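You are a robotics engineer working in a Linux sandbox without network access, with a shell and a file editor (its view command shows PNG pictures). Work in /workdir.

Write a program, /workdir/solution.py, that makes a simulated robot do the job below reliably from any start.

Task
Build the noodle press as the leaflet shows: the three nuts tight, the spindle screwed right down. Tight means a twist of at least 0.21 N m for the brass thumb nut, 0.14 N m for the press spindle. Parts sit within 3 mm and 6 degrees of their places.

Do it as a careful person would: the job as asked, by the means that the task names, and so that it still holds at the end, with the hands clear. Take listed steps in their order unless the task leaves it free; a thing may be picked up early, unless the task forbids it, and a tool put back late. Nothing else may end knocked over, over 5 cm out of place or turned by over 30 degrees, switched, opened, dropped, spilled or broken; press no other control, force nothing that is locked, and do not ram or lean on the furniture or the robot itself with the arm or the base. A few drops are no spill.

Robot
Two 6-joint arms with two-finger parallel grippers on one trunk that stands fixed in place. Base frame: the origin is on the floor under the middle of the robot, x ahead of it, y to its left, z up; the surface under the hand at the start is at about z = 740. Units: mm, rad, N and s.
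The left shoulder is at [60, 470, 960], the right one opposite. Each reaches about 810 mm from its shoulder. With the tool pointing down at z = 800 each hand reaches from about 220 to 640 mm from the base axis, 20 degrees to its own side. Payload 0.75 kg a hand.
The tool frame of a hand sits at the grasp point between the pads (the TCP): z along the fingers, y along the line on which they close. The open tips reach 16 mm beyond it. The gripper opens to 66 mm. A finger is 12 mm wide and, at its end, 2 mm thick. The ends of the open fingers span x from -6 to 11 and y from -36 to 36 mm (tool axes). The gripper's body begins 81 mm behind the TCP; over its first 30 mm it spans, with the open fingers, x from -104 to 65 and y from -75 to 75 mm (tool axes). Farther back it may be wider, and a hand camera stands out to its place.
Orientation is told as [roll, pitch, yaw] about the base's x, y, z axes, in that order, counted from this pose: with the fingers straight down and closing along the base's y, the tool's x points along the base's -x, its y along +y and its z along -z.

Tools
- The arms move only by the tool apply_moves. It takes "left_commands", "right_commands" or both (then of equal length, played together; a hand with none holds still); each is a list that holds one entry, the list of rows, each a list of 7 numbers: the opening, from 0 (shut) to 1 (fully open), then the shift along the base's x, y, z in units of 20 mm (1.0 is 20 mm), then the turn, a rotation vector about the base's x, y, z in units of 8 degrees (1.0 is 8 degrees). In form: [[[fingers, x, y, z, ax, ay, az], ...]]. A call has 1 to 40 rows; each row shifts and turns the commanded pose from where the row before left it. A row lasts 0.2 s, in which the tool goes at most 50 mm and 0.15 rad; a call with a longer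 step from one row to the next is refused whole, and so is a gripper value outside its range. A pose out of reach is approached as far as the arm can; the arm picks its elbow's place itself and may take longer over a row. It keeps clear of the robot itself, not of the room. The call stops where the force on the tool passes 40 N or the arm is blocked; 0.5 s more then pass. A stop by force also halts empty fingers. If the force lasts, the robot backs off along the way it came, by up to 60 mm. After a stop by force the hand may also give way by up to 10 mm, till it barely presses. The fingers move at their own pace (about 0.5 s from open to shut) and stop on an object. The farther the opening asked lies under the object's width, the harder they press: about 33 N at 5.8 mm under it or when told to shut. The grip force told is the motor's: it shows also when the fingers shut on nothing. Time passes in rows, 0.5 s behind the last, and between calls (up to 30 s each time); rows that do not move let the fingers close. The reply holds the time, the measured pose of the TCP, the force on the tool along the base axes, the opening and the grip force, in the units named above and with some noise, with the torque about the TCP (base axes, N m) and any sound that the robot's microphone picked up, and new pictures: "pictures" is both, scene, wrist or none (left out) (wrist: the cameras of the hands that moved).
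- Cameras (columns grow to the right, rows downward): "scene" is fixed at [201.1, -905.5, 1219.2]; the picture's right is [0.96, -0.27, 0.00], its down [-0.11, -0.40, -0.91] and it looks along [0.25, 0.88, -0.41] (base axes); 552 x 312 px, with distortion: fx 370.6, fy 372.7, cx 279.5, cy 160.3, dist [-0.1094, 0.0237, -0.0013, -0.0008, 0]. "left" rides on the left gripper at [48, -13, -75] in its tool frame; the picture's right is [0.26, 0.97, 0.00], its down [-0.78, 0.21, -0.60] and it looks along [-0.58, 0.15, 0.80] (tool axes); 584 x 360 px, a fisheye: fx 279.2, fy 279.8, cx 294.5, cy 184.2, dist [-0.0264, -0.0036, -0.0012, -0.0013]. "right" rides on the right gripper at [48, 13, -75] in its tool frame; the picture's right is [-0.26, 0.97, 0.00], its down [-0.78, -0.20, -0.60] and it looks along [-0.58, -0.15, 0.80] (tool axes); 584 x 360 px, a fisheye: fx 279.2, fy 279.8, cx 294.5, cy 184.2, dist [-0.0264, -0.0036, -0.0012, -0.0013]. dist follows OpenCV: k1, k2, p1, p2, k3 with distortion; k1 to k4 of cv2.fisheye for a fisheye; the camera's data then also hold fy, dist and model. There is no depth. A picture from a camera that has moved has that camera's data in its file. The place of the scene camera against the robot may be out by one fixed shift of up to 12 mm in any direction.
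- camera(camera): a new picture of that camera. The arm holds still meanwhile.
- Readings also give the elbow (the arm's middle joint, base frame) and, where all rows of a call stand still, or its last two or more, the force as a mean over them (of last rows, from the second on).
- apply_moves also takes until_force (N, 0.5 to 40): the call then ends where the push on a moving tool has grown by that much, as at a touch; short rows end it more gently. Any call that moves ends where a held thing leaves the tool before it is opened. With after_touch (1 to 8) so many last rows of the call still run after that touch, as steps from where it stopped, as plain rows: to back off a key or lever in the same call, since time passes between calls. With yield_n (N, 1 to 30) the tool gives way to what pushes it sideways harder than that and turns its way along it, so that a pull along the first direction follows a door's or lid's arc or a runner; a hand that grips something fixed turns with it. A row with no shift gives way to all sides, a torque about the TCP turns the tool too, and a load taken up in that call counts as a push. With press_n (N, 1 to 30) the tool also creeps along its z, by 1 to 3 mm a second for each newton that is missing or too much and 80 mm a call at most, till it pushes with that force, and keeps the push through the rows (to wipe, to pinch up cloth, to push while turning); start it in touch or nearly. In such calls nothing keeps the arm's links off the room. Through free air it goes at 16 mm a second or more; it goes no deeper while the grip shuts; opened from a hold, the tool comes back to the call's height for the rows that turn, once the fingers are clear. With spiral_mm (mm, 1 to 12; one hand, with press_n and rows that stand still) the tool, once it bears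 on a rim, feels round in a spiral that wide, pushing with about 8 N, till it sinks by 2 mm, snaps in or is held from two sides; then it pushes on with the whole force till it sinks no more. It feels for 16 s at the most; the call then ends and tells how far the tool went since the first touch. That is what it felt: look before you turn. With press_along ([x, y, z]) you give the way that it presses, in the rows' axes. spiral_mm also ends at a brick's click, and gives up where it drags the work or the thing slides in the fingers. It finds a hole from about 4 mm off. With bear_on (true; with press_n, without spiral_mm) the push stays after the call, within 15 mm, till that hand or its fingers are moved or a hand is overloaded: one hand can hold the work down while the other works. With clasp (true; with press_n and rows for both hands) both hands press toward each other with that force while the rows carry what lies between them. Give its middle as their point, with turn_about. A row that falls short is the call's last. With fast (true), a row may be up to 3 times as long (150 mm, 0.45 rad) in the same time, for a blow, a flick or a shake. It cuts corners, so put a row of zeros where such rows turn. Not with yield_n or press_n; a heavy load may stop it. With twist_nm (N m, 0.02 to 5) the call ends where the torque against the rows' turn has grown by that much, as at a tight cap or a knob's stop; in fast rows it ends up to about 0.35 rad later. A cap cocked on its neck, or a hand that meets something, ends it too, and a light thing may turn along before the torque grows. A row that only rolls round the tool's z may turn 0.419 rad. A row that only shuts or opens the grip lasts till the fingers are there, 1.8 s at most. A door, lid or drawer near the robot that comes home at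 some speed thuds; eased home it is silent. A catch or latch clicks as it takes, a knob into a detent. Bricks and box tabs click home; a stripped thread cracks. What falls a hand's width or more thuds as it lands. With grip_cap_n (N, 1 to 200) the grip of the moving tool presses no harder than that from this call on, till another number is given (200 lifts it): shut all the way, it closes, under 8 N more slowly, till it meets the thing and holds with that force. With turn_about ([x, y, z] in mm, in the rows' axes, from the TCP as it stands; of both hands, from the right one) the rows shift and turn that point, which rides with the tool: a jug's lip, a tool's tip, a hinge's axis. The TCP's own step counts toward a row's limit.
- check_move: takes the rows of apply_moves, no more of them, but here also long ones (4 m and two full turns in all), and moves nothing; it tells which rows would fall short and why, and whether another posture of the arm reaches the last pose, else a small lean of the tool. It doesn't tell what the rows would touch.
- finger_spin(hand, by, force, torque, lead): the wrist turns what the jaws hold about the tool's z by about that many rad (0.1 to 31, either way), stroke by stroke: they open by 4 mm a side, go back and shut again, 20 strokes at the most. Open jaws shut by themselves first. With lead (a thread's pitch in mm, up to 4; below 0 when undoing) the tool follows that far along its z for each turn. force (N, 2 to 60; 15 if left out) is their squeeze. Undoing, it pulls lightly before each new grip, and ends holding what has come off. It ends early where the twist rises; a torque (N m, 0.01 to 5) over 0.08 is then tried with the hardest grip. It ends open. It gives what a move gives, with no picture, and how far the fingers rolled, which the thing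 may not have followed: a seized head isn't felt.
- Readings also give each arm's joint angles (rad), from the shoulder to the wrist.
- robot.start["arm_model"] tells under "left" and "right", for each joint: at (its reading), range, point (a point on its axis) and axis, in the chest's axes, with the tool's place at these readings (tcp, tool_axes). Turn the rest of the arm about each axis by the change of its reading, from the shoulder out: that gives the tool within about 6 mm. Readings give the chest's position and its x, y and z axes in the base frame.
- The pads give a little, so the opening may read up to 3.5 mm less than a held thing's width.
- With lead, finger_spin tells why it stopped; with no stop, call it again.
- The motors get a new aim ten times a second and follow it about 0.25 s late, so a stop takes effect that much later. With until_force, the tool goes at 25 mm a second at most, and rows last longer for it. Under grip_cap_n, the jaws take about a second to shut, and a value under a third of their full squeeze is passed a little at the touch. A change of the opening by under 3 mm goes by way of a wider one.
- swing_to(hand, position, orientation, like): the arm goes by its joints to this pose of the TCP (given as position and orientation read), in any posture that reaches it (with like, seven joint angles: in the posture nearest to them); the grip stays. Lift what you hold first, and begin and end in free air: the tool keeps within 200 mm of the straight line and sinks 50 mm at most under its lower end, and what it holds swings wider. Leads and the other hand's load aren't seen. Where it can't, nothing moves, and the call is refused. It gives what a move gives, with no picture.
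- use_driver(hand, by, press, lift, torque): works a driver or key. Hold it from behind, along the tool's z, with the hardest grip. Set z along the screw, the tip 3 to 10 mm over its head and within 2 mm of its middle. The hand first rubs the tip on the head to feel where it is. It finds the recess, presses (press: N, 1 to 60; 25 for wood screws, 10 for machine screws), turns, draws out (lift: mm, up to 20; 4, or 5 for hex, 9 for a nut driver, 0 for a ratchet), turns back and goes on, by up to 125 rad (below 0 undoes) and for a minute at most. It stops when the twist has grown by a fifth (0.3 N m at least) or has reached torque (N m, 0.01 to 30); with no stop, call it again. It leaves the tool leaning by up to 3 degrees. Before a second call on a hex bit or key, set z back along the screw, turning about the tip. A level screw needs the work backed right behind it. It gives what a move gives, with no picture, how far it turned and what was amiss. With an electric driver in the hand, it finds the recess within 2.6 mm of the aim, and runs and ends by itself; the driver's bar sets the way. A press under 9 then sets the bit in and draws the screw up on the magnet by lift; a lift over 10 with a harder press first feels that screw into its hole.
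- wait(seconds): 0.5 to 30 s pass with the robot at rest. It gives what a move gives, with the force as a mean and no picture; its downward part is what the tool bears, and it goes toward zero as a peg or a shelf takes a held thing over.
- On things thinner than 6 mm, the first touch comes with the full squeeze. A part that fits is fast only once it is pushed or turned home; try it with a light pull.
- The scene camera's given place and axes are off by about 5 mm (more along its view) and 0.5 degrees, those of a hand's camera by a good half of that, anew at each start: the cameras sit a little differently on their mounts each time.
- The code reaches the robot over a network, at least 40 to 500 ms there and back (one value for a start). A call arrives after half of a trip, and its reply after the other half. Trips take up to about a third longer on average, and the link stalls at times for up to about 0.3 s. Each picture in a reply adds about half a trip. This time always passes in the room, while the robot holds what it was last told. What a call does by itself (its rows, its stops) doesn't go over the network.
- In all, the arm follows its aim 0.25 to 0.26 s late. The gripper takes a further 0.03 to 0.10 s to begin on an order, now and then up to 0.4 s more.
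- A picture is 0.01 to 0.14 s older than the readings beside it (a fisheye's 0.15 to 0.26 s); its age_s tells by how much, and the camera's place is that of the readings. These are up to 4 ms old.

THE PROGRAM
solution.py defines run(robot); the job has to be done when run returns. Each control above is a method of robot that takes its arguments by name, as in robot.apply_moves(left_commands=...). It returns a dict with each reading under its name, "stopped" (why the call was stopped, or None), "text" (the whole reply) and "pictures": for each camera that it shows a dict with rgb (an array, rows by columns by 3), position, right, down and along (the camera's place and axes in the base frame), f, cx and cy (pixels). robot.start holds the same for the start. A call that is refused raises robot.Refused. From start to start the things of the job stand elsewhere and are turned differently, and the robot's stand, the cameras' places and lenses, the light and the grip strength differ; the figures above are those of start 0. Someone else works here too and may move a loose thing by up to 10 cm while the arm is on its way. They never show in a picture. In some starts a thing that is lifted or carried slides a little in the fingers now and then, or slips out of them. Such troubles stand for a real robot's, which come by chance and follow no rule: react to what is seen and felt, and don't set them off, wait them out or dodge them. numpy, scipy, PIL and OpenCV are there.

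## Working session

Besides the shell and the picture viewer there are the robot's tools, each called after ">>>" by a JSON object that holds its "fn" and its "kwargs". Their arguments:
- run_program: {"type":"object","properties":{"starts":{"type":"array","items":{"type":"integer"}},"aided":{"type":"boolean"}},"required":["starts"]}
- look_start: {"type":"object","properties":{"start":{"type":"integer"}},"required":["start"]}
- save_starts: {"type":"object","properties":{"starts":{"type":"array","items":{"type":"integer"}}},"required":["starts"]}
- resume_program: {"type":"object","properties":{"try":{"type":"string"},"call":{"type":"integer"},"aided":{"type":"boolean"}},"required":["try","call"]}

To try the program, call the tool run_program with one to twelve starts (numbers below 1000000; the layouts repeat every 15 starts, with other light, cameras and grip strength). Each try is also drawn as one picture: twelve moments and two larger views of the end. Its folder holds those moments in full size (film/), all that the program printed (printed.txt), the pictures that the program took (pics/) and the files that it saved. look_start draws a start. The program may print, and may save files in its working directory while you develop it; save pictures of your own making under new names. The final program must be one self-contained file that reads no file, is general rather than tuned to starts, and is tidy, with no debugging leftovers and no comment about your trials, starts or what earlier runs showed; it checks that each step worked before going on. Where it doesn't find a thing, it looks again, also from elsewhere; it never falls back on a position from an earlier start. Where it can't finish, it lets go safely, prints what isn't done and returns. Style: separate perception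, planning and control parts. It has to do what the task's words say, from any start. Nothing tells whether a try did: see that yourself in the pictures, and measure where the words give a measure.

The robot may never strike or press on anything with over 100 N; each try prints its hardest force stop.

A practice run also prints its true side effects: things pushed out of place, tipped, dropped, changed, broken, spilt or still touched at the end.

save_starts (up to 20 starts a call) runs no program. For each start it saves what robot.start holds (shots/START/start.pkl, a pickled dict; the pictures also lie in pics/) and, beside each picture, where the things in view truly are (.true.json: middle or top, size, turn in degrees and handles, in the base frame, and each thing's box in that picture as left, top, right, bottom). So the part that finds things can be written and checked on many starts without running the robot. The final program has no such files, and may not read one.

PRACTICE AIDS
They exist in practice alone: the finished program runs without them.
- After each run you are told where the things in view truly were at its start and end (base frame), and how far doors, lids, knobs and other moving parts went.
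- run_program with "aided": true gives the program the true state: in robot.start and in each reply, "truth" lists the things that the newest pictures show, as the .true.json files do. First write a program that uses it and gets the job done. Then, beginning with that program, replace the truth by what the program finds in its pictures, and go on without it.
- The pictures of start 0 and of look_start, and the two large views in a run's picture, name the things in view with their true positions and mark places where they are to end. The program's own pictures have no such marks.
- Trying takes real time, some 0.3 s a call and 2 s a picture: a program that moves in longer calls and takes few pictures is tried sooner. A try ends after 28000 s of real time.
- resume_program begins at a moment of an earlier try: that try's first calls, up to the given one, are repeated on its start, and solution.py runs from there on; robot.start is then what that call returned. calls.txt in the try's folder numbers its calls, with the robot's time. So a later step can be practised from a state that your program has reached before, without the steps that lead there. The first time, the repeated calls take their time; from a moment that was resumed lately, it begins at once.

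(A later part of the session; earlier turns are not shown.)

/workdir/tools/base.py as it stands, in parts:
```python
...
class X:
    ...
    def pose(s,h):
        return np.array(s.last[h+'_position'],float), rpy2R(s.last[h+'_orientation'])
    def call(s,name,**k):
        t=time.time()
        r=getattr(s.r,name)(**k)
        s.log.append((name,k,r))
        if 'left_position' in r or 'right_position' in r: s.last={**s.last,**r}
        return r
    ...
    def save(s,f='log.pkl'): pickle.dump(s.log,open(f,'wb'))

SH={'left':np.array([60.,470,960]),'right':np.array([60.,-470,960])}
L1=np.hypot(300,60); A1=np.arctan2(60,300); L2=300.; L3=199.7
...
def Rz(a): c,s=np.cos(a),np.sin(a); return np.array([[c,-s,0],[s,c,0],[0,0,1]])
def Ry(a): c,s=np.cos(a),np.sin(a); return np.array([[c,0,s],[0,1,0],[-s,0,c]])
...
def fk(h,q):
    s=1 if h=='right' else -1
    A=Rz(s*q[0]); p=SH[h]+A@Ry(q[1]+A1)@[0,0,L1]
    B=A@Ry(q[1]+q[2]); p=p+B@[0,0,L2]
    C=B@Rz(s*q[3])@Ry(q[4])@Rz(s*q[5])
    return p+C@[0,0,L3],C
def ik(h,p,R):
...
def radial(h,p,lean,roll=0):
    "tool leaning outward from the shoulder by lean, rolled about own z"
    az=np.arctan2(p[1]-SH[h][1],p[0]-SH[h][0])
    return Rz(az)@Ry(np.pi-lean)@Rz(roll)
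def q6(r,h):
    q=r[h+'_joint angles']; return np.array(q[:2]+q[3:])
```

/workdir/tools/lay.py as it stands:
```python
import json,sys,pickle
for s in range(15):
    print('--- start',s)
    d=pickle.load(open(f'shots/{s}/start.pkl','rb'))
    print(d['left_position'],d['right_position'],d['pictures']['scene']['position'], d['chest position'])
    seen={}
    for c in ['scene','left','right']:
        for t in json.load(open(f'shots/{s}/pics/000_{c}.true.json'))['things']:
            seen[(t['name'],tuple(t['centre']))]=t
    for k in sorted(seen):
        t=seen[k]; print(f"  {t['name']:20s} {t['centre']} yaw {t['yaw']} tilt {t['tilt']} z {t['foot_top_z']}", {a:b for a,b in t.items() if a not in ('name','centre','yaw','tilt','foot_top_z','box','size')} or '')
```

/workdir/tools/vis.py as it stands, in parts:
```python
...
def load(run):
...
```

```bash
cd /workdir/tools; cat ba.py errfit.py mont.py; python lay.py | head -60
```

```text
exec(open('/workdir/tools/shapes.py').read())
from scipy.optimize import minimize
import scipy.sparse as sp
def tool(v): return np.array(v.read[v.hand+'_position']),rpy2R(v.read[v.hand+'_orientation'])
def orient(v):
    if not hasattr(v,'J'):
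        inside(v,np.zeros((1,2)))
        b=cv2.GaussianBlur(v.img,(0,0),1.); gx=cv2.Sobel(b,-1,1,0)/8; gy=cv2.Sobel(b,-1,0,1)/8
        J=np.stack([(gx*gx-gy*gy).sum(2),2*(gx*gy).sum(2)],-1)/((gx*gx+gy*gy).sum(2)+100)[...,None]; J[v.mask>0]=0; v.J=J
    return v.J
def coarse(v,objs,D,span=24,blurs=(2.5,1.2)):
    a=[visible(v,o,[o],D) for o in objs]
    P=np.vstack([p[k] for p,t,k in a]);T=np.vstack([t[k] for p,t,k in a])
    if len(P)<30: return
    u,n,t=normals(v,P,T); w=np.minimum(np.linalg.norm(v.proj(P+T)-u,axis=1),2)
    def sc(u,n,J):
        j=cv2.remap(J,u[...,0].astype(np.float32),u[...,1].astype(np.float32),1)
        return ((j[...,0]*(n[:,0]**2-n[:,1]**2)+j[...,1]*2*n[:,0]*n[:,1])*w).sum(-1)
    J=cv2.GaussianBlur(orient(v),(0,0),2.5); g=np.arange(-span,span+1,2.); S=np.array([(a,b) for a in g for b in g])
    s=S[sc(u[None]+S[:,None],n,J).argmax()]
    v.R=v.R@expm([s[1]/280,-s[0]/280,0]); p0,R0_=v.p,v.R; c=np.median(P,0)
    def put(y):
        dR=expm(y[:3]*0.01); v.R=dR@R0_; v.p=c+dR@(p0-c)+y[3:]*2
    y=np.zeros(6)
    for bl in blurs:
        J=cv2.GaussianBlur(orient(v),(0,0),bl)
        def f(y):
            put(y); return -sc(v.proj(P)[None],n,J)[0]+0.5*(y@y)
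        y=minimize(f,y,method='Powell',options=dict(xtol=.05,ftol=1e-3)).x
    put(y)
def dproj(v,P,n):
    u=v.proj(P); return np.stack([((v.proj(P+0.01*I3[i])-u)*n).sum(1)/0.01 for i in range(3)],1)
def bundle(V,objs,D,keys,sig,free_tilt=(),prior=0.3):
    nv,no,nk=len(V),len(objs),len(keys); N=6*nv+6*no+nk; H=np.zeros((N,N)); b=np.zeros(N); res=[]
    dep={o.name:[] for o in objs}
    for o in objs:
        if not dep[o.name]:
            e=np.array([100,50,1000.]); P0=o.edges(e,D)[0]
            dep[o.name]=[k for k in keys if np.abs(o.edges(e,{**D,k:D[k]+.1})[0]-P0).max()>1e-6]
    for i,v in enumerate(V):
        v.stat=[0,0]
        for j,o in enumerate(objs):
            P,T,ok=visible(v,o,objs,D)
            if ok.sum()<5: continue
            Pk=P[ok]; u,n,t=normals(v,Pk,T[ok]); d,w=nearest_edge(v,u,n,t,max(2,int(2.5*sig+.5)),sig)
            px=280/np.linalg.norm(Pk-v.p,axis=1)
            w=w/(1+(d/(0.6*sig))**2)/0.5**2*np.minimum(px,1)**2; G=dproj(v,Pk,n); res.append(d[w>.5]); v.stat[0]+=(w>1).sum(); v.stat[1]+=len(w)
            A=[-np.cross(Pk-v.p,G),-G,np.cross(Pk-o.p,G),G]; idx=list(range(6*i,6*i+6))+list(range(6*nv+6*j,6*nv+6*j+6))
            for k in dep[o.name]:
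                A.append((((o.edges(v.p,{**D,k:D[k]+.01})[0][ok]-Pk)/.01)*G).sum(1)[:,None]); idx.append(6*nv+6*no+keys.index(k))
            A=np.hstack(A); H[np.ix_(idx,idx)]+=A.T@(A*w[:,None]); b[idx]+=A.T@(w*d)
    dg=np.concatenate([np.tile([1/.02**2]*3+[1/5.**2]*3,nv),np.zeros(6*no),np.full(nk,1/2.**2)])
    for j,o in enumerate(objs):
        k=6*nv+6*j
        if o.name in free_tilt: dg[k:k+6]=[100,100,100,.1,.1,.1]; continue
        dg[k:k+6]=[1e10,1e10,100,.01,.01,1e6]
        if hasattr(o,'p0'): dg[k+3:k+5]=1/prior**2; b[k+3:k+5]+=(o.p0-o.p)[:2]/prior**2
    x=np.linalg.solve(H+np.diag(dg),b)
    for i,v in enumerate(V):
        v.R=expm(x[6*i:6*i+3])@v.R; v.p=v.p+x[6*i+3:6*i+6]; v.H=H[6*i:6*i+6,6*i:6*i+6]
    for j,o in enumerate(objs): k=6*nv+6*j; o.R=expm(x[k:k+3])@o.R; o.p=o.p+x[k+3:k+6]
    for k,dx in zip(keys,x[6*nv+6*no:]): D[k]+=dx
    return np.std(np.concatenate(res))
def err(v):
    p,R=tool(v); dR=v.R@v.R0.T
    return np.degrees(R.T@Rot.from_matrix(dR).as_rotvec()), v.p+dR@(p-v.p0)-p
exec(open('/workdir/tools/ba.py').read())
from scipy.optimize import least_squares
import sys
def frames(h,q):
    s=1 if h=='right' else -1
    A=Rz(s*q[0]); e=SH[h]+A@Ry(q[1]+A1)@[0,0,L1]; B=A@Ry(q[1]+q[2]); w=e+B@[0,0,L2]; C=B@Rz(s*q[3]); E=C@Ry(q[4])@Rz(s*q[5])
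    return [SH[h],SH[h],e,w,w,w],[s*I3[2],A[:,1],A[:,1],s*B[:,2],C[:,1],s*E[:,2]],w+E[:,2]*L3,E
def gravity(h,q):
    pts,ax,p,E=frames(h,q); sh,e,w=pts[1],pts[2],pts[3]
    M=[(1,.8,sh+(e-sh)*.7),(2,1.1,e+(w-e)*.5),(4,.4,w+E[:,2]*40),(5,.75,w+E[:,2]*100-E[:,0]*5)]
    return np.array([sum(np.cross(c-pts[i],[0,0,-9.81*m])@ax[i] for j,m,c in M if j>=i)/1000 for i in range(6)])
def design(c,terms):
    h=c['hand']; q=c['q']; pts,ax,p,E=frames(h,q); cam=c['p0']; tau=gravity(h,q)
    J=np.array([np.r_[a,np.cross(a,cam-o)] for o,a in zip(pts,ax)]).T; cols=[]
    if 'off' in terms: cols.append(J*0.03)
    if 'sag' in terms: cols.append((J*tau)[:,1:5]*[.005,.005,.03,.03])
    if 'play' in terms: cols.append((J*np.tanh(tau/0.05))[:,3:5]*.01)
    if 'mount' in terms: cols.append(np.block([[E*0.005,0*E],[0*E,E*2.]]))
    if 'tcp' in terms: cols.append(np.vstack([0*I3,I3*5]))
    if 'base' in terms: cols.append(np.array([np.r_[a,np.cross(a,cam-SH[h])] for a in I3[:2]]).T*0.01)
    if 'dir' in terms: cols.append(J*np.sign(c['dq'])*0.005)
    if 'sin' in terms: cols+=[J*np.sin(q)*.01,J*np.cos(q)*.01]
    return np.hstack(cols)
def fit(C,terms):
    A=[design(c,terms) for c in C]; y=[np.r_[Rot.from_matrix(c['R']@c['R0'].T).as_rotvec(),c['p']-c['p0']] for c in C]
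    Wt=[np.linalg.inv(np.linalg.inv(c['H']+1e-6*np.eye(6))*4+np.diag([.002**2]*3+[.5**2]*3)) for c in C]; w=np.ones(len(C))
    for it in range(6):
        H=np.eye(A[0].shape[1])+sum(k*a.T@W@a for a,W,k in zip(A,Wt,w)); x=np.linalg.solve(H,sum(k*a.T@W@b for a,W,b,k in zip(A,Wt,y,w)))
        r=np.array([b-a@x for a,b in zip(A,y)]); chi=np.array([e@W@e for e,W in zip(r,Wt)]); w=1/(1+chi/20)
    return x,r,chi
if __name__=='__main__':
  for run in sys.argv[1:]:
    C0=pickle.load(open(run+'/true.pkl','rb'))['cams']
    for h in ('left','right'):
        C=[c for c in C0 if c['hand']==h]
        for a,b in zip(C,[C[0]]+C): a['dq']=a['q']-b['q']
        C=[c for c in C if c['stat'][0]>200 and c['stat'][0]>0.4*c['stat'][1]]; s=f'{run[-7:]} {h:5s} {len(C):2d}'
        for terms in (['off','mount'],['off','mount','tcp'],['off','mount','sag'],['off','mount','sag','tcp','base'],['off','mount','sag','play'],['off','mount','sag','dir'],['off','mount','sag','sin']):
            x,r,chi=fit(C,terms); s+=f' | {np.degrees(np.median(np.linalg.norm(r[:,:3],axis=1))):.2f} {np.median(np.linalg.norm(r[:,3:],axis=1)):.1f} {np.median(chi):4.1f}'
        print(s)
        x,r,chi=fit(C,['off','mount','sag']); print('     off',np.degrees(x[:6]*.03).round(1),'sag',(x[6:10]*[5,5,30,30]).round(1),'mount',np.degrees(x[10:13]*.005).round(2),(x[13:]*2).round(1))
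import sys,cv2,numpy as np
def montage(ims,cols,scale=1.0):
    h=max(i.shape[0] for i in ims); w=max(i.shape[1] for i in ims)
    rows=(len(ims)+cols-1)//cols
    M=np.zeros((rows*h,cols*w,3),np.uint8)
    for k,i in enumerate(ims):
        M[k//cols*h:k//cols*h+i.shape[0],k%cols*w:k%cols*w+i.shape[1]]=i
    if scale!=1: M=cv2.resize(M,None,fx=scale,fy=scale,interpolation=cv2.INTER_CUBIC if scale>1 else cv2.INTER_AREA)
    return M
if __name__=='__main__':
    out,cols,scale=sys.argv[1],int(sys.argv[2]),float(sys.argv[3])
    ims=[]
    for f in sys.argv[4:]:
        i=cv2.imread(f); cv2.putText(i,'/'.join(f.split('/')[-3::2])[-26:],(4,14),0,0.45,(0,255,255),1); ims.append(i)
    cv2.imwrite(out,montage(ims,cols,scale))
--- start 0Traceback (most recent call last):
  File "/workdir/tools/lay.py", line 4, in <module>
    d=pickle.load(open(f'shots/{s}/start.pkl','rb'))
                  ~~~~^^^^^^^^^^^^^^^^^^^^^^^^^^^^^
FileNotFoundError: [Errno 2] No such file or directory: 'shots/0/start.pkl'
```

```bash
cd /workdir; cat tools/lay.py; cat shots/0/pics/*scene.true.json | head -c 2500; ls shots/0 shots/0/pics view; cat runs/005_start2/calls.txt | head -5
```

```text
import json,sys,pickle
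for s in range(15):
    print('--- start',s)
    d=pickle.load(open(f'shots/{s}/start.pkl','rb'))
    print(d['left_position'],d['right_position'],d['pictures']['scene']['position'], d['chest position'])
    seen={}
    for c in ['scene','left','right']:
        for t in json.load(open(f'shots/{s}/pics/000_{c}.true.json'))['things']:
            seen[(t['name'],tuple(t['centre']))]=t
    for k in sorted(seen):
        t=seen[k]; print(f"  {t['name']:20s} {t['centre']} yaw {t['yaw']} tilt {t['tilt']} z {t['foot_top_z']}", {a:b for a,b in t.items() if a not in ('name','centre','yaw','tilt','foot_top_z','box','size')} or '')
{"time_s": 0.0, "things": [{"name": "iron press foot", "centre": [475.0, 5.0, 814.0], "size": [190.0, 190.0, 149.0], "yaw": -89.0, "tilt": 0, "foot_top_z": [740.0, 889.0], "box": [249, 119, 316, 189]}, {"name": "catch dish", "centre": [375.0, -298.0, 761.0], "size": [89.0, 89.0, 23.0], "yaw": 93.0, "tilt": 0, "foot_top_z": [750.0, 773.0], "box": [256, 218, 299, 249]}, {"name": "long steel sleeve", "centre": [434.0, 130.0, 780.0], "size": [18.0, 18.0, 60.0], "yaw": -10.0, "tilt": 0, "foot_top_z": [750.0, 810.0], "box": [255, 137, 261, 157]}, {"name": "short black sleeve", "centre": [311.0, 367.0, 772.0], "size": [18.0, 18.0, 45.0], "yaw": -113.0, "tilt": 0, "foot_top_z": [750.0, 795.0], "box": [207, 121, 212, 135]}, {"name": "long steel sleeve", "centre": [478.0, 160.0, 780.0], "size": [18.0, 18.0, 60.0], "yaw": 1.0, "tilt": 0, "foot_top_z": [750.0, 810.0], "box": [266, 132, 272, 151]}, {"name": "short black sleeve", "centre": [318.0, 212.0, 772.0], "size": [18.0, 18.0, 45.0], "yaw": -77.0, "tilt": 0, "foot_top_z": [750.0, 795.0], "box": [214, 136, 220, 151]}, {"name": "long steel sleeve", "centre": [665.0, 204.0, 749.0], "size": [18.0, 18.0, 60.0], "yaw":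 90.0, "tilt": 90, "foot_top_z": [737.0, 760.0], "box": [309, 137, 318, 143]}, {"name": "short black sleeve", "centre": [535.0, 169.0, 772.0], "size": [18.0, 18.0, 45.0], "yaw": -28.0, "tilt": 0, "foot_top_z": [750.0, 795.0], "box": [282, 134, 288, 149]}, {"name": "red cup holder", "centre": [542.0, 387.0, 754.0], "size": [148.0, 130.0, 8.0], "yaw": -138.0, "tilt": 0, "foot_top_z": [750.0, 758.0], "box": [246, 117, 286, 130]}, {"name": "brass noodle cup", "centre": [370.0, -415.0, 773.0], "size": [66.0, 66.0, 50.0], "yaw": 146.0, "tilt": 21, "foot_top_z": [733.0, 813.0], "box": [274, 245, 311, 287]}, {"name": "piston", "centre": [317.0, 432.0, 776.0], "size": [48.0, 48.0, 62.0], "yaw": -110.0, "tilt": 14, "foot_top_z": [738.0, 813.0], "box": [204, 113, 217, 131]}, {"name": "blue bridge", "centre": [540.0, -346.0, 762.0], "size": [148.0, 130.0, 24.0], "yaw": -147.0, "tilt": 0, "foot_top_z": [750.0, 774.0], "box": [316, 210, 389, 252]}, {"name": "brass thumb nut", "centre": [529.0, 260.0, 757.0], "size": [29.0, 29.0, 15.0], "yaw": 90.0, "tilt": 0, "foot_top_z": [750.0, 765.0], "box": [272, 133, 280, 139]}, {"name": "brass thumb nut", "centre": [458.0, 200.0, 757.0], "size": [29.0, 29.0, 15.0], "yaw": 76.0, "tilt": 0, "foot_top_z": [750.0, 765.0]}, {"name": "brass thumb nut", "centre": [384.0, 163.0, 757.0], shots/0:
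pics
start.pkl

shots/0/pics:
000_left.json
000_left.png
000_left.true.json
000_right.json
000_right.png
000_right.true.json
000_scene.json
000_scene.png
000_scene.true.json

view:
a.png
b.png
cam0.pkl
cam1.pkl
cam2.pkl
1 2.2 s apply_moves
2 5.0 s apply_moves
3 5.2 s camera
4 7.5 s apply_moves
5 7.6 s camera
```

```bash
cd /workdir; python - <<'E'
import pickle
L=pickle.load(open('runs/005_start2/log.pkl','rb'))
print(L[1][2]['text'][:1500]); 
for t in L[0][1]['truth']: print(t)
E
```

```text
time_s: 2.2
left_position: [252.0, 427.2, 1055.8]
left_orientation: [-0.014, -0.007, -0.206]
left_contact_force: [1.7, -1.1, 1.3]
left_wrist_torque: [-0.02, -0.04, 0.04]
left_gripper_width: 65.9
left_grasp_force: 0.0
left_joint angles: [0.206, -0.545, 0.0, 2.089, 0.014, 1.59, -0.002]
left_elbow: [-42.1, 491.1, 1247.1]
right_position: [341.4, -84.9, 1009.8]
right_orientation: [-0.015, 0.016, 0.007]
right_contact_force: [-0.4, -0.7, 0.2]
right_wrist_torque: [-0.02, 0.01, -0.05]
right_gripper_width: 65.9
right_grasp_force: 0.1
right_joint angles: [0.939, 0.438, 0.0, 1.122, 0.003, 1.604, 0.93]
right_elbow: [166.9, -324.1, 1206.0]
left joints allow a turn about the tool's z of: [2.967, -2.967]
chest position: [0.1, -0.1, 959.9]
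chest axes: [[1.0, 0.0, 0.0], [0.0, 1.0, 0.0], [0.0, 0.0, 1.0]]
{'name': 'iron press foot', 'centre': [415.0, -50.0, 814.0], 'size': [190.0, 190.0, 149.0], 'yaw': -90.0, 'tilt': 0, 'foot_top_z': [740.0, 889.0]}
{'name': 'catch dish', 'centre': [274.0, -429.0, 761.0], 'size': [89.0, 89.0, 23.0], 'yaw': -62.0, 'tilt': 0, 'foot_top_z': [750.0, 773.0]}
{'name': 'long steel sleeve', 'centre': [288.0, 184.0, 780.0], 'size': [18.0, 18.0, 60.0], 'yaw': 116.0, 'tilt': 0, 'foot_top_z': [750.0, 810.0]}
{'name': 'short black sleeve', 'centre': [470.0, 375.0, 762.0], 'size': [18.0, 18.0, 45.0], 'yaw': 133.0, 'tilt': 0, 'foot_top_z': [740.0, 785.0]}
{'name': 'long steel sleeve', 'centre': [388.0, 200.0, 780.0], 'size': [18.0, 18.0, 60.0], 'yaw': -79.0, 'tilt': 0, 'foot_top_z': [750.0, 810.0]}
{'name': 'short black sleeve', 'centre': [343.0, 114.0, 772.0], 'size': [18.0, 18.0, 45.0], 'yaw': -61.0, 'tilt': 0, 'foot_top_z': [750.0, 795.0]}
{'name': 'long steel sleeve', 'centre': [274.0, 356.0, 780.0], 'size': [18.0, 18.0, 60.0], 'yaw': -56.0, 'tilt': 0, 'foot_top_z': [750.0, 810.0]}
{'name': 'short black sleeve', 'centre': [391.0, 322.0, 772.0], 'size': [18.0, 18.0, 45.0], 'yaw': 36.0, 'tilt': 0, 'foot_top_z': [750.0, 795.0]}
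{'name': 'red cup holder', 'centre': [487.0, 262.0, 754.0], 'size': [148.0, 130.0, 8.0], 'yaw': -90.0, 'tilt': 0, 'foot_top_z': [750.0, 758.0]}
{'name': 'brass noodle cup', 'centre': [255.0, -245.0, 775.0], 'size': [66.0, 66.0, 50.0], 'yaw': 28.0, 'tilt': 0, 'foot_top_z': [750.0, 800.0]}
{'name': 'piston', 'centre': [382.0, 389.0, 771.0], 'size': [48.0, 48.0, 62.0], 'yaw': -134.0, 'tilt': 0, 'foot_top_z': [740.0, 802.0]}
{'name': 'blue bridge', 'centre': [461.0, -364.0, 762.0], 'size': [148.0, 130.0, 24.0], 'yaw': 17.0, 'tilt': 0, 'foot_top_z': [750.0, 774.0]}
{'name': 'brass thumb nut', 'centre': [562.0, 145.0, 757.0], 'size': [29.0, 29.0, 15.0], 'yaw': -25.0, 'tilt': 0, 'foot_top_z': [750.0, 765.0]}
{'name': 'brass thumb nut', 'centre': [482.0, 128.0, 757.0], 'size': [29.0, 29.0, 15.0], 'yaw': -5.0, 'tilt': 0, 'foot_top_z': [750.0, 765.0]}
{'name': 'brass thumb nut', 'centre': [416.0, 152.0, 757.0], 'size': [29.0, 29.0, 15.0], 'yaw': 3.0, 'tilt': 0, 'foot_top_z': [750.0, 765.0]}
{'name': 'press spindle', 'centre': [504.0, -213.0, 782.0], 'size': [22.0, 100.0, 64.0], 'yaw': 30.0, 'tilt': 0, 'foot_top_z': [750.0, 814.0]}
```

```bash
cd /workdir; cat > tools/lay2.py <<'E'
import json,sys,pickle,numpy as np
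ab={'iron press foot':'FOOT','catch dish':'dish','long steel sleeve':'L','short black sleeve':'S','red cup holder':'hold','brass noodle cup':'cup','piston':'pis','blue bridge':'brg','brass thumb nut':'n','press spindle':'spi'}
for s in range(15):
    seen={}
    for c in ['scene','left','right']:
        for t in json.load(open(f'/workdir/shots/{s}/pics/000_{c}.true.json'))['things']:
            seen[(t['name'],tuple(t['centre']))]=t
    o=f'{s}:'
    for k in sorted(seen,key=lambda k:list(ab).index(k[0])):
        t=seen[k]; c=t['centre']
        o+=f" {ab[t['name']]}({c[0]:.0f},{c[1]:.0f}"+(f",t{t['tilt']}" if t['tilt'] else '')+')'
        if t['name']=='iron press foot': o+=f"y{t['yaw']:.0f} dR{np.hypot(c[0]-60,c[1]+470):.0f} dL{np.hypot(c[0]-60,c[1]-470):.0f}"
    print(o)
E
python tools/lay2.py
```

```text
0: FOOT(475,5)y-89 dR631 dL623 dish(375,-298) L(434,130) L(478,160) L(665,204,t90) S(311,367) S(318,212) S(535,169) hold(542,387) cup(370,-415,t21) pis(317,432,t14) brg(540,-346) n(529,260) n(458,200) n(384,163) spi(462,-161)
1: FOOT(465,0)y-90 dR620 dL620 dish(339,-316) L(525,202) L(306,319) L(608,42) S(343,50) S(288,153) S(305,18) hold(528,399,t7) cup(383,-186) pis(364,174) brg(525,-382) n(479,190) n(464,255) n(423,162) spi(480,-169)
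2: FOOT(415,-50)y-90 dR550 dL630 dish(274,-429) L(288,184) L(388,200) L(274,356) S(470,375) S(343,114) S(391,322) hold(487,262) cup(255,-245) pis(382,389) brg(461,-364) n(562,145) n(482,128) n(416,152) spi(504,-213)
3: FOOT(475,-14)y-91 dR617 dL638 dish(362,-403) L(302,426) L(418,417) L(597,114) S(370,293) S(295,289) S(615,75) hold(539,269) cup(407,-175) pis(307,368) brg(606,-391) n(580,167) n(521,130) n(450,167) spi(540,-172)
4: FOOT(465,0)y-90 dR620 dL620 dish(386,-418,t17) L(409,277) L(473,452,t90) L(301,415) S(301,257) S(361,354) S(314,330) hold(554,322) cup(322,-216) pis(312,33) brg(559,-381) n(610,131,t19) n(518,209) n(439,134) spi(532,-152)
5: FOOT(457,-188)y-88 dR487 dL768 dish(384,-574) L(545,66) L(321,245,t90) L(327,-103) S(414,223) S(326,-169) S(608,74) hold(518,188) cup(359,-352) pis(408,-28) brg(530,-517) n(607,-125) n(527,6) n(457,62) spi(475,-392)
6: FOOT(438,-53)y-5 dR563 dL645 dish(299,-321) L(323,206) L(263,156) L(342,352) S(391,259) S(299,39) S(333,137) hold(487,262) cup(438,-293) pis(275,100) brg(518,-453) n(516,86) n(465,117) n(378,149) spi(523,-200)
7: FOOT(497,-57)y-87 dR601 dL685 dish(385,-351) L(358,116) L(351,64) L(351,219) S(442,111) S(420,52,t90) S(554,112) hold(580,291) cup(476,-226) pis(363,383,t14) brg(547,-387) n(639,98) n(595,148) n(454,179) spi(649,-222)
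8: FOOT(415,-50)y-90 dR550 dL630 dish(299,-400) L(285,141) L(369,414) L(412,238) S(341,115) S(415,380,t90) S(596,117,t52) hold(531,305) cup(294,-204) pis(288,383,t14) brg(467,-417) n(547,41) n(465,117) n(390,154) spi(470,-214)
9: FOOT(465,-100)y-90 dR549 dL699 dish(351,-391) L(304,133) L(419,357) L(430,263) S(531,337,t90) S(381,245) S(319,323) hold(537,212) cup(411,-252) pis(318,-43) brg(611,-460) n(509,28) n(418,128) n(387,57) spi(561,-272)
10: FOOT(465,0)y-90 dR620 dL620 dish(379,-385) L(426,404) L(367,355) L(297,290) S(467,422) S(303,0) S(368,181) hold(538,312) cup(308,-244) pis(327,440) brg(552,-392) n(611,205) n(482,131) n(451,204) spi(478,-147)
11: FOOT(465,-100)y-90 dR549 dL699 dish(396,-463) L(367,327) L(472,116) L(390,276) S(305,146) S(329,91) S(327,334) hold(525,291) cup(329,-299) pis(388,47) brg(597,-423) n(583,133) n(513,28) n(450,67) spi(563,-269)
12: FOOT(528,-91)y-95 dR602 dL731 dish(316,-452) L(436,198) L(314,-78) L(382,-86) S(353,-4,t90) S(366,124) S(316,289) hold(623,260) cup(345,-330) pis(301,139) brg(518,-385) n(590,96) n(521,132) n(450,67) spi(518,-276)
13: FOOT(484,-105)y-84 dR559 dL714 dish(417,-516,t15) L(385,347) L(333,18) L(308,282) S(398,249) S(290,-47) S(408,287) hold(536,246) cup(362,-274) pis(320,-161) brg(636,-432,t9) n(545,114) n(525,46) n(454,90) spi(560,-264)
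14: FOOT(493,-99)y89 dR570 dL715 dish(359,-420) L(628,170) L(358,-36) L(299,175) S(423,325) S(302,-23) S(490,55) hold(530,217) cup(338,-254) pis(320,38) brg(517,-452) n(599,115) n(486,111) n(443,72) spi(473,-280)
```

```bash
cd /workdir; cat > /tmp/e4.py <<'E'
def run(robot):
    x=X(robot); h='right'
    p,R=x.pose(h); cmd=[p.copy(),R.copy()]
    def rel(d,rv=(0,0,0),**k):
        x.rel(h,d,rv,**k); cmd[0]=cmd[0]+d; cmd[1]=Rot.from_rotvec(rv).as_matrix()@cmd[1]
        p,R=x.pose(h); q=ik(h,*cmd)
        print(np.round(d),np.round(rv,2),'e',np.round(p-cmd[0],1),np.round(Rot.from_matrix(R@cmd[1].T).as_rotvec()*1e3),'dq',np.round((ik(h,p,R)-q)*1e3),x.last['time_s'],x.last['stopped'] or '')
    A=np.array
    rel(A([0,0,0.]))
    rel(A([0,-150,0.]))
    for i in range(2):
        for d in ([100,0,0],[0,-100,0],[0,0,-100]):
            rel(A(d,float)); rel(-A(d,float))
    for i in range(2):
        for d in ([.4,0,0],[0,-.4,0],[0,0,-1]):
            rel(A([0,0,0.]),A(d,float)); rel(A([0,0,0.]),-A(d,float))
    for i in range(3):
        rel(A([100,-50,-60.]),A([.2,-.3,.8]),hold=2); rel(-A([100,-50,-60.]),-A([.2,-.3,.8]),hold=2)
    for i in range(3): rel(A([0,0,0.]))
    for i in range(6): rel(A([1.5,0,0.]))
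    for i in range(6): rel(A([-1.5,0,0.]))
    for i in range(6): rel(A([0,1.5,0.]))
    for i in range(6): rel(A([0,-1.5,0.]))
    for i in range(6): rel(A([0,0,1.5]))
    for i in range(6): rel(A([0,0,-1.5]))
    x.save()
E
cat tools/base.py /tmp/e4.py > solution.py
```

```text
(no output)
```

>>> {"fn": "run_program", "kwargs": {"starts": [2], "aided": true}}

```text
start 2: the program ran to its end; ended at 87 s after 71 calls; force stops 0; side effects: none; picture: runs/006_start2/film.png
truly, at the start (base frame, mm): iron press foot middle [415.0, -50.0, 814.0], turned -90.0 degrees; catch dish middle [274.0, -429.0, 761.0], turned -62.0 degrees; long steel sleeve middle [288.0, 184.0, 780.0], turned 116.0 degrees; short black sleeve middle [470.0, 375.0, 762.0], turned 133.0 degrees; long steel sleeve middle [388.0, 200.0, 780.0], turned -79.0 degrees; short black sleeve middle [343.0, 114.0, 772.0], turned -61.0 degrees; long steel sleeve middle [274.0, 356.0, 780.0], turned -56.0 degrees; short black sleeve middle [391.0, 322.0, 772.0], turned 36.0 degrees; red cup holder middle [487.0, 262.0, 754.0], turned -90.0 degrees; brass noodle cup middle [255.0, -245.0, 775.0], turned 28.0 degrees; piston middle [382.0, 389.0, 771.0], turned -134.0 degrees; blue bridge middle [461.0, -364.0, 762.0], turned 17.0 degrees; brass thumb nut middle [562.0, 145.0, 757.0], turned -25.0 degrees; brass thumb nut middle [482.0, 128.0, 757.0], turned -5.0 degrees; brass thumb nut middle [416.0, 152.0, 757.0], turned 3.0 degrees; press spindle middle [504.0, -213.0, 782.0], turned 30.0 degrees
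truly, at the end (base frame, mm): iron press foot middle [415.0, -50.0, 814.0], turned -90.0 degrees; catch dish middle [274.0, -429.0, 761.0], turned -62.0 degrees; long steel sleeve middle [288.0, 184.0, 780.0], turned 116.0 degrees; short black sleeve middle [470.0, 375.0, 762.0], turned 133.0 degrees; long steel sleeve middle [388.0, 200.0, 780.0], turned -79.0 degrees; short black sleeve middle [343.0, 114.0, 772.0], turned -61.0 degrees; long steel sleeve middle [274.0, 356.0, 780.0], turned -56.0 degrees; short black sleeve middle [391.0, 322.0, 772.0], turned 36.0 degrees; red cup holder middle [487.0, 262.0, 754.0], turned -90.0 degrees; brass noodle cup middle [255.0, -245.0, 775.0], turned 28.0 degrees; piston middle [382.0, 389.0, 771.0], turned -134.0 degrees; blue bridge middle [461.0, -364.0, 762.0], turned 17.0 degrees; brass thumb nut middle [562.0, 145.0, 757.0], turned -25.0 degrees; brass thumb nut middle [482.0, 128.0, 757.0], turned -5.0 degrees; brass thumb nut middle [416.0, 152.0, 757.0], turned 3.0 degrees; press spindle middle [504.0, -213.0, 782.0], turned 30.0 degrees
   3.] 63.3 
[-2.  0.  0.] [0 0 0] e [0.4 0.  3.9] [ 8. -2. -4.] dq [-3. -5. -7.  5.  5. -0.] 64.2 
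[-2.  0.  0.] [0 0 0] e [ 1.5 -0.6  2.9] [ 7.  0. -4.] dq [-7. -2. -8.  5.  5. -3.] 65.0 
[-2.  0.  0.] [0 0 0] e [ 2.5 -0.6  2.5] [ 7.  2. -4.] dq [ -9.   2. -11.   7.   6.  -6.] 65.8 
[-2.  0.  0.] [0 0 0] e [ 2.1 -0.7  0.6] [ 3.  5. -2.] dq [-8.  5. -8.  5.  5. -7.] 66.7 
[0. 2. 0.] [0 0 0] e [ 1.3 -1.5  0.7] [ 3.  5. -2.] dq [-8.  1. -4.  5.  5. -7.] 67.5 
[0. 2. 0.] [0 0 0] e [ 0.7 -2.   0.7] [ 3.  5. -4.] dq [-8. -2. -0.  5.  4. -5.] 68.4 
[0. 2. 0.] [0 0 0] e [-0.3 -2.6  1. ] [ 2.  6. -2.] dq [-8. -5.  2.  5.  5. -6.] 69.2 
[0. 2. 0.] [0 0 0] e [-1.5 -2.9  1.2] [ 3.  6. -2.] dq [-7. -9.  7.  6.  4. -6.] 70.0 
[0. 2. 0.] [0 0 0] e [-1.6 -3.4  1.5] [ 3.  3. -2.] dq [ -6. -12.  10.   4.   2.  -5.] 70.9 
[0. 2. 0.] [0 0 0] e [-1.4 -3.   3.4] [ 7.  0. -2.] dq [ -6. -14.   7.   5.   3.  -5.] 71.7 
[ 0. -2.  0.] [0 0 0] e [-1.3 -1.4  3.5] [ 7.  0. -2.] dq [ -3. -11.   2.   5.   4.  -2.] 72.5 
[ 0. -2.  0.] [0 0 0] e [-1.3  0.1  3.5] [ 7. -2. -2.] dq [ 0. -9. -1.  4.  4.  2.] 73.4 
[ 0. -2.  0.] [0 0 0] e [-1.2  1.6  3.5] [ 7. -2. -2.] dq [ 3. -5. -5.  4.  4.  5.] 74.2 
[ 0. -2.  0.] [0 0 0] e [-1.   2.5  3.2] [ 7.  0. -4.] dq [ 4. -2. -9.  6.  6.  7.] 75.0 
[ 0. -2.  0.] [0 0 0] e [-0.8  2.5  2.6] [ 5.  2. -4.] dq [  4.   1. -10.   5.   7.   7.] 75.9 
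[ 0. -2.  0.] [0 0 0] e [-0.4  2.3  1.2] [ 3.  4. -4.] dq [ 3.  4. -9.  5.  6.  6.] 76.7 
[0. 0. 2.] [0 0 0] e [-0.8  1.8 -0.3] [ 1.  5. -4.] dq [ 3.  4. -4.  4.  3.  6.] 77.5 
[0. 0. 2.] [0 0 0] e [-1.3  1.1 -1.4] [-0.  9. -4.] dq [ 1.  4. -1.  6.  3.  4.] 78.4 
[0. 0. 2.] [0 0 0] e [-2.1  0.8 -2.7] [-4. 10. -3.] dq [3. 4. 4. 3. 2. 6.] 79.2 
[0. 0. 2.] [0 0 0] e [-2.4  0.4 -3.1] [-6. 14. -4.] dq [3. 6. 3. 5. 5. 6.] 80.1 
[0. 0. 2.] [0 0 0] e [-2.4  0.2 -4. ] [-6. 14. -4.] dq [2. 6. 6. 5. 2. 5.] 80.9 
[0. 0. 2.] [0 0 0] e [-2.7 -0.1 -3.3] [-6. 14. -4.] dq [2. 4. 6. 4. 4. 5.] 81.7 
[ 0.  0. -2.] [0 0 0] e [-2.3  0.2 -1.6] [-4. 10. -4.] dq [3. 2. 3. 3. 5. 6.] 82.6 
[ 0.  0. -2.] [0 0 0] e [-1.2  0.9 -0.1] [-1.  7. -4.] dq [ 2.  3. -3.  4.  6.  5.] 83.4 
[ 0.  0. -2.] [0 0 0] e [-0.7  1.3  1.4] [ 1.  4. -4.] dq [ 2.  2. -7.  3.  8.  6.] 84.2 
[ 0.  0. -2.] [0 0 0] e [-0.5  1.6  3. ] [ 5.  2. -4.] dq [  1.  -0. -10.   5.   8.   5.] 85.2 
[ 0.  0. -2.] [0 0 0] e [-0.8  1.3  2.2] [ 3.  2. -4.] dq [ 2. -1. -7.  4.  7.  6.] 86.0 
[ 0.  0. -2.] [0 0 0] e [-0.5  1.6  3. ] [ 5.  0. -4.] dq [ 2. -1. -8.  4.  7.  5.] 86.9
```

```bash
cd /workdir; head -38 runs/006_start2/printed.txt
```

```text
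[0. 0. 0.] [0 0 0] e [-0.3  0.1  0. ] [-0.  2. -2.] dq [-0.  1. -1.  2.  2.  2.] 0.8 
[   0. -150.    0.] [0 0 0] e [0.1 2.5 1.6] [ 1.  7. -7.] dq [  2.   8. -15.   6.  12.   8.] 2.2 
[100.   0.   0.] [0 0 0] e [-3.8 -1.1  1.9] [ 6.  5. -6.] dq [ -1. -13.  14.   8.   1.   5.] 3.5 
[-100.   -0.   -0.] [0 0 0] e [2.5 0.2 1.2] [1. 9. 2.] dq [ -7.  10. -17.   6.  13. -10.] 4.7 
[   0. -100.    0.] [0 0 0] e [0.3 1.8 3.6] [ 9.  7. -6.] dq [ -2.   3. -15.  11.  15.   2.] 6.0 
[ -0. 100.  -0.] [0 0 0] e [-1.9 -3.2  3.6] [7. 2. 3.] dq [ -7. -15.   7.   7.   6. -11.] 7.2 
[   0.    0. -100.] [0 0 0] e [-0.2 -1.  10. ] [13. -5.  1.] dq [ -5. -24.  -4.   8.  16. -10.] 8.4 
[ -0.  -0. 100.] [0 0 0] e [-1.  -2.4 -3.1] [-4. 16.  2.] dq [ -7.   4.   6.   7.   5. -10.] 9.7 
[100.   0.   0.] [0 0 0] e [-3.5 -0.5  0.8] [ 6.  5. -6.] dq [ -0. -11.  14.   8.  -2.   5.] 10.9 
[-100.   -0.   -0.] [0 0 0] e [2.5 0.6 1.7] [1. 7. 1.] dq [ -6.  10. -18.   5.  13.  -8.] 12.1 
[   0. -100.    0.] [0 0 0] e [1.5 2.6 3.8] [ 8.  9. -6.] dq [ -2.   9. -22.  11.  18.   2.] 13.4 
[ -0. 100.  -0.] [0 0 0] e [-1.8 -2.8  3.7] [7. 2. 3.] dq [ -6. -14.   5.   7.   6. -10.] 14.6 
[   0.    0. -100.] [0 0 0] e [ 0.  -0.8  9.8] [14. -5.  1.] dq [ -6. -24.  -4.   8.  15. -10.] 15.8 
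[ -0.  -0. 100.] [0 0 0] e [-0.4 -1.6 -4.4] [-6. 16.  1.] dq [-6.  9.  4.  5.  3. -8.] 17.1 
[0. 0. 0.] [0.4 0.  0. ] e [0.5 0.1 1.9] [-1.  3. -7.] dq [ 0.  0. -7. -2.  7. 10.] 18.5 
[0. 0. 0.] [-0.4 -0.  -0. ] e [-1.6 -2.7  3.9] [13.  3. -4.] dq [ -9. -15.   6.  12.   4.  -7.] 19.9 
[0. 0. 0.] [ 0.  -0.4  0. ] e [0.1 0.3 1.9] [6. 9. 7.] dq [ -7.  -2.  -7.  16.   4. -20.] 21.4 
[0. 0. 0.] [-0.   0.4 -0. ] e [-3.2 -1.4  3.4] [ 5. -4. -0.] dq [  2. -17.   9.   1.   1.   2.] 22.8 
[0. 0. 0.] [ 0.  0. -1.] e [-2.5 -0.7  3.4] [-13.  -9.  12.] dq [ 12.  -8.  -1. -16.  11.   2.] 25.2 
[0. 0. 0.] [-0. -0.  1.] e [-2.7 -0.7  3.7] [ 6.  2. -2.] dq [  0. -11.   2.   6.   7.   1.] 27.7 
[0. 0. 0.] [0.4 0.  0. ] e [0.3 0.5 2.1] [-1.  5. -4.] dq [  1.   2. -10.  -1.  10.   9.] 29.1 
[0. 0. 0.] [-0.4 -0.  -0. ] e [-2.1 -2.7  3.7] [14.  0. -2.] dq [ -8. -18.  10.  11.  -1.  -7.] 30.6 
[0. 0. 0.] [ 0.  -0.4  0. ] e [0.4 0.3 1.7] [ 4. 11.  6.] dq [ -8.   1. -10.  17.   7. -21.] 32.0 
[0. 0. 0.] [-0.   0.4 -0. ] e [-3.  -1.2  3.9] [ 7. -5. -6.] dq [  1. -17.   8.   2.   1.   7.] 33.4 
[0. 0. 0.] [ 0.  0. -1.] e [-2.3 -1.5  3.6] [-16. -10.   6.] dq [ 11.  -9.  -1. -19.  13.   8.] 35.9 
[0. 0. 0.] [-0. -0.  1.] e [-3.  -0.9  3.5] [ 5.  2. -7.] dq [  0. -12.   3.   5.   7.   7.] 38.3 
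[100. -50. -60.] [ 0.2 -0.3  0.8] e [-1.5  1.1  6.5] [18. 16.  7.] dq [ -8.  -5. -16.  27.  34. -19.] 40.9 
[-100.   50.   60.] [-0.2  0.3 -0.8] e [-0.8 -2.7  1.8] [1. 7. 5.] dq [ -7.  -5.   1.   5.   9. -13.] 43.6 
[100. -50. -60.] [ 0.2 -0.3  0.8] e [-0.8  1.3  7.3] [19.  7.  3.] dq [ -7.  -8. -12.  24.  24. -14.] 46.2 
[-100.   50.   60.] [-0.2  0.3 -0.8] e [-1.  -3.6  0.6] [1. 5. 2.] dq [ -8.  -8.   8.   4.   3. -10.] 48.9 
[100. -50. -60.] [ 0.2 -0.3  0.8] e [-1.6  0.7  6.7] [17. 12.  6.] dq [ -8.  -8. -12.  24.  30. -17.] 51.5 
[-100.   50.   60.] [-0.2  0.3 -0.8] e [-1.  -2.1  1.6] [ 5.  3. -2.] dq [-6. -8.  5.  6.  3. -5.] 54.1 
[0. 0. 0.] [0 0 0] e [-0.9 -1.9  1.8] [ 5.  3. -4.] dq [-6. -8.  3.  6.  3. -2.] 55.0 
[0. 0. 0.] [0 0 0] e [-0.9 -1.8  1.9] [ 5.  3. -2.] dq [-5. -7.  3.  6.  4. -4.] 55.8 
[0. 0. 0.] [0 0 0] e [-0.8 -1.7  2. ] [ 5.  2. -2.] dq [-5. -8.  3.  5.  3. -4.] 56.6 
[2. 0. 0.] [0 0 0] e [-2.6 -1.9  1.9] [ 5.  3. -2.] dq [ -3. -12.   8.   6.   3.  -1.] 57.5 
[2. 0. 0.] [0 0 0] e [-3.2 -1.3  3.6] [ 6.  0. -2.] dq [  0. -15.   7.   5.   5.   2.] 58.3 
[2. 0. 0.] [0 0 0] e [-3.7 -0.4  3.4] [ 6.  0. -2.] dq [  3. -14.   6.   5.   4.   4.] 59.1 
```

```bash
mkdir -p /workdir/dev; cd /workdir; cat > dev/arm0.py <<'E'
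def expm(v): return Rot.from_rotvec(v).as_matrix()
def logm(R): return Rot.from_matrix(R).as_rotvec()
def jac(h,q):
    s=1 if h=='right' else -1
    A=Rz(s*q[0]); e=SH[h]+A@Ry(q[1]+A1)@[0,0,L1]; B=A@Ry(q[1]+q[2]); w=e+B@[0,0,L2]; C=B@Rz(s*q[3]); E=C@Ry(q[4])@Rz(s*q[5])
    p=w+E[:,2]*L3
    return np.array([np.r_[np.cross(a,p-o),a] for o,a in zip([SH[h],SH[h],e,w,w,w],[s*np.eye(3)[2],A[:,1],A[:,1],s*B[:,2],C[:,1],s*E[:,2]])]).T
class Arm:
    def __init__(s,x,h):
        s.x=x; s.h=h; s.off=np.zeros(6); s.shift=np.zeros(3); s.f=np.array([5.5,9,9,5,3,6.5])*1e-3; s.bias=np.zeros(6); s.grip=1.
        s.cmd=fk(h,s.q)
    @property
    def q(s):
        q=q6(s.x.last,s.h); p,R=s.x.pose(s.h); p0,Ra=fk(s.h,q); W=np.array([1/.2]*3+[1/.001]*3)
        J=jac(s.h,q)*W[:,None]; e=np.r_[p-p0,logm(R@Ra.T)]*W
        return q+np.linalg.solve(J.T@J+np.eye(6)/.002**2,J.T@e)
    def pose(s):
        p,R=fk(s.h,s.q+s.off); return p+s.shift,R
    def ik(s,p,R):
        q=ik(s.h,np.array(p,float)-s.shift,R)
        if q is None: raise RuntimeError('unreachable %s'%p)
        return q-s.off
    def row(s,c):
        p,R=fk(s.h,c); r=[s.grip,*((p-s.cmd[0])/20),*(np.degrees(logm(R@s.cmd[1].T))/8)]; s.cmd=(p,R); return [float(v) for v in r]
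    def send(s,rows,**k): return s.x.call('apply_moves',**{s.h+'_commands':[rows]},**k)
    def rebase(s): s.cmd=fk(s.h,s.q-s.bias)
    def follow(s,qs,hold=2,learn=True,**k):
        q=s.q; rows=[]
        for qk in qs:
            push=s.f*np.clip((qk-q)/0.001,-1,1); q=qk; rows.append(s.row(qk-s.bias+push))
        rows+=[[s.grip,0,0,0,0,0,0]]*hold
        for i in range(0,len(rows),40):
            r=s.send(rows[i:i+40],**k)
            if r['stopped']: s.rebase(); return r
        if learn: s.bias=s.bias+s.q-q
        return r
    def steps(s,n):
        t=np.arange(1,n+1)/n; return t if n<3 else 0.3*t+0.7*(1-np.cos(np.pi*t))/2
    def joints(s,q1,step=25,**k):
        q0=s.q; P=[fk(s.h,q0+(q1-q0)*t) for t in np.linspace(0,1,9)]
        n=max(max(np.linalg.norm(a[0]-b[0])/step,np.linalg.norm(logm(a[1]@b[1].T))/0.085) for a,b in zip(P,P[1:]))*8
        return s.follow([q0+(q1-q0)*t for t in s.steps(int(n)+1)],**k)
    def line(s,p,R=None,step=20,**k):
        p0,Ra=s.pose(); R=Ra if R is None else R; w=logm(R@Ra.T); p=np.array(p,float)
        n=int(max(np.linalg.norm(p-p0)/step,np.linalg.norm(w)/0.08))+1
        return s.follow([s.ik(p0+(p-p0)*t,expm(w*t)@Ra) for t in s.steps(n)],**k)
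    def err(s,p,R):
        p0,Ra=s.pose(); return p0-p,logm(Ra@R.T)
    def settle(s,p,R,tol=0.6,n=4):
        for i in range(n):
            e,w=s.err(p,R)
            if np.linalg.norm(e)<tol and np.linalg.norm(w)<0.006: break
            s.follow([s.ik(p,R)])
    def go(s,p,R,**k):
        s.joints(s.ik(p,R),**k)
    def measure_friction(s):
        q=s.q-s.bias; out=[]
        for sg in (1,-1):
            s.send([s.row(q+sg*a*np.array([1,-1,1,1,-1,1.])) for a in (.025,.05,.05,.05,.03,.012,0,0,0)]); out.append(s.q)
        s.f=np.abs(out[0]-out[1])/2; s.bias=(out[0]+out[1])/2-q
    def hand(s,g,n=2,**k):
        s.grip=g; return s.send([[g,0,0,0,0,0,0]]*n,**k)
    def show(s,tag=''):
        l=s.x.last; h=s.h; p,R=s.pose()
        print(tag,h[0],l['time_s'],p.round(1),'z',R[:,2].round(3),'F',l.get(h+'_contact_force'),'T',l[h+'_wrist_torque'],'w',l[h+'_gripper_width'],l[h+'_grasp_force'],l.get('stopped') or '')
np.set_printoptions(suppress=True,linewidth=200)
E
cat > /tmp/e5.py <<'E'
def run(robot):
    x=X(robot); rng=np.random.default_rng(1); A={h:Arm(x,h) for h in SH}
    for h,a in A.items():
        sg=1 if h=='left' else -1
        p=np.array([400,sg*330,1000.]); a.go(p,radial(h,p,0))
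        for i in range(2):
            a.measure_friction(); print(h,'f',(a.f*1e3).round(1),'bias',(a.bias*1e3).round(1))
        for i in range(8):
            while True:
                p=np.array([rng.uniform(300,620),sg*rng.uniform(100,400),rng.uniform(960,1000)]); R=radial(h,p,rng.choice([0,0.6]),rng.uniform(-1.5,1.5)); q=ik(h,p,R)
                if q is not None and q[2]>0.5 and q[4]>0.35: break
            a.go(p,R); o=''
            for j in range(4):
                e,w=a.err(p,R); o+=f' {np.linalg.norm(e):4.1f}/{np.linalg.norm(w)*1e3:2.0f}'
                if j<3: a.follow([a.ik(p,R)])
            p=p-[0,0,50]; a.line(p,R,step=12); o+=f' | down {a.err(p,R)[0].round(1)}'
            p=p+rng.normal(size=3)*1.5; a.follow([a.ik(p,R)]); o+=f' | small {a.err(p,R)[0].round(1)}'
            print(o,(a.bias*1e3).round())
    x.save()
E
cat tools/base.py dev/arm0.py /tmp/e5.py > solution.py
```

```text
(no output)
```

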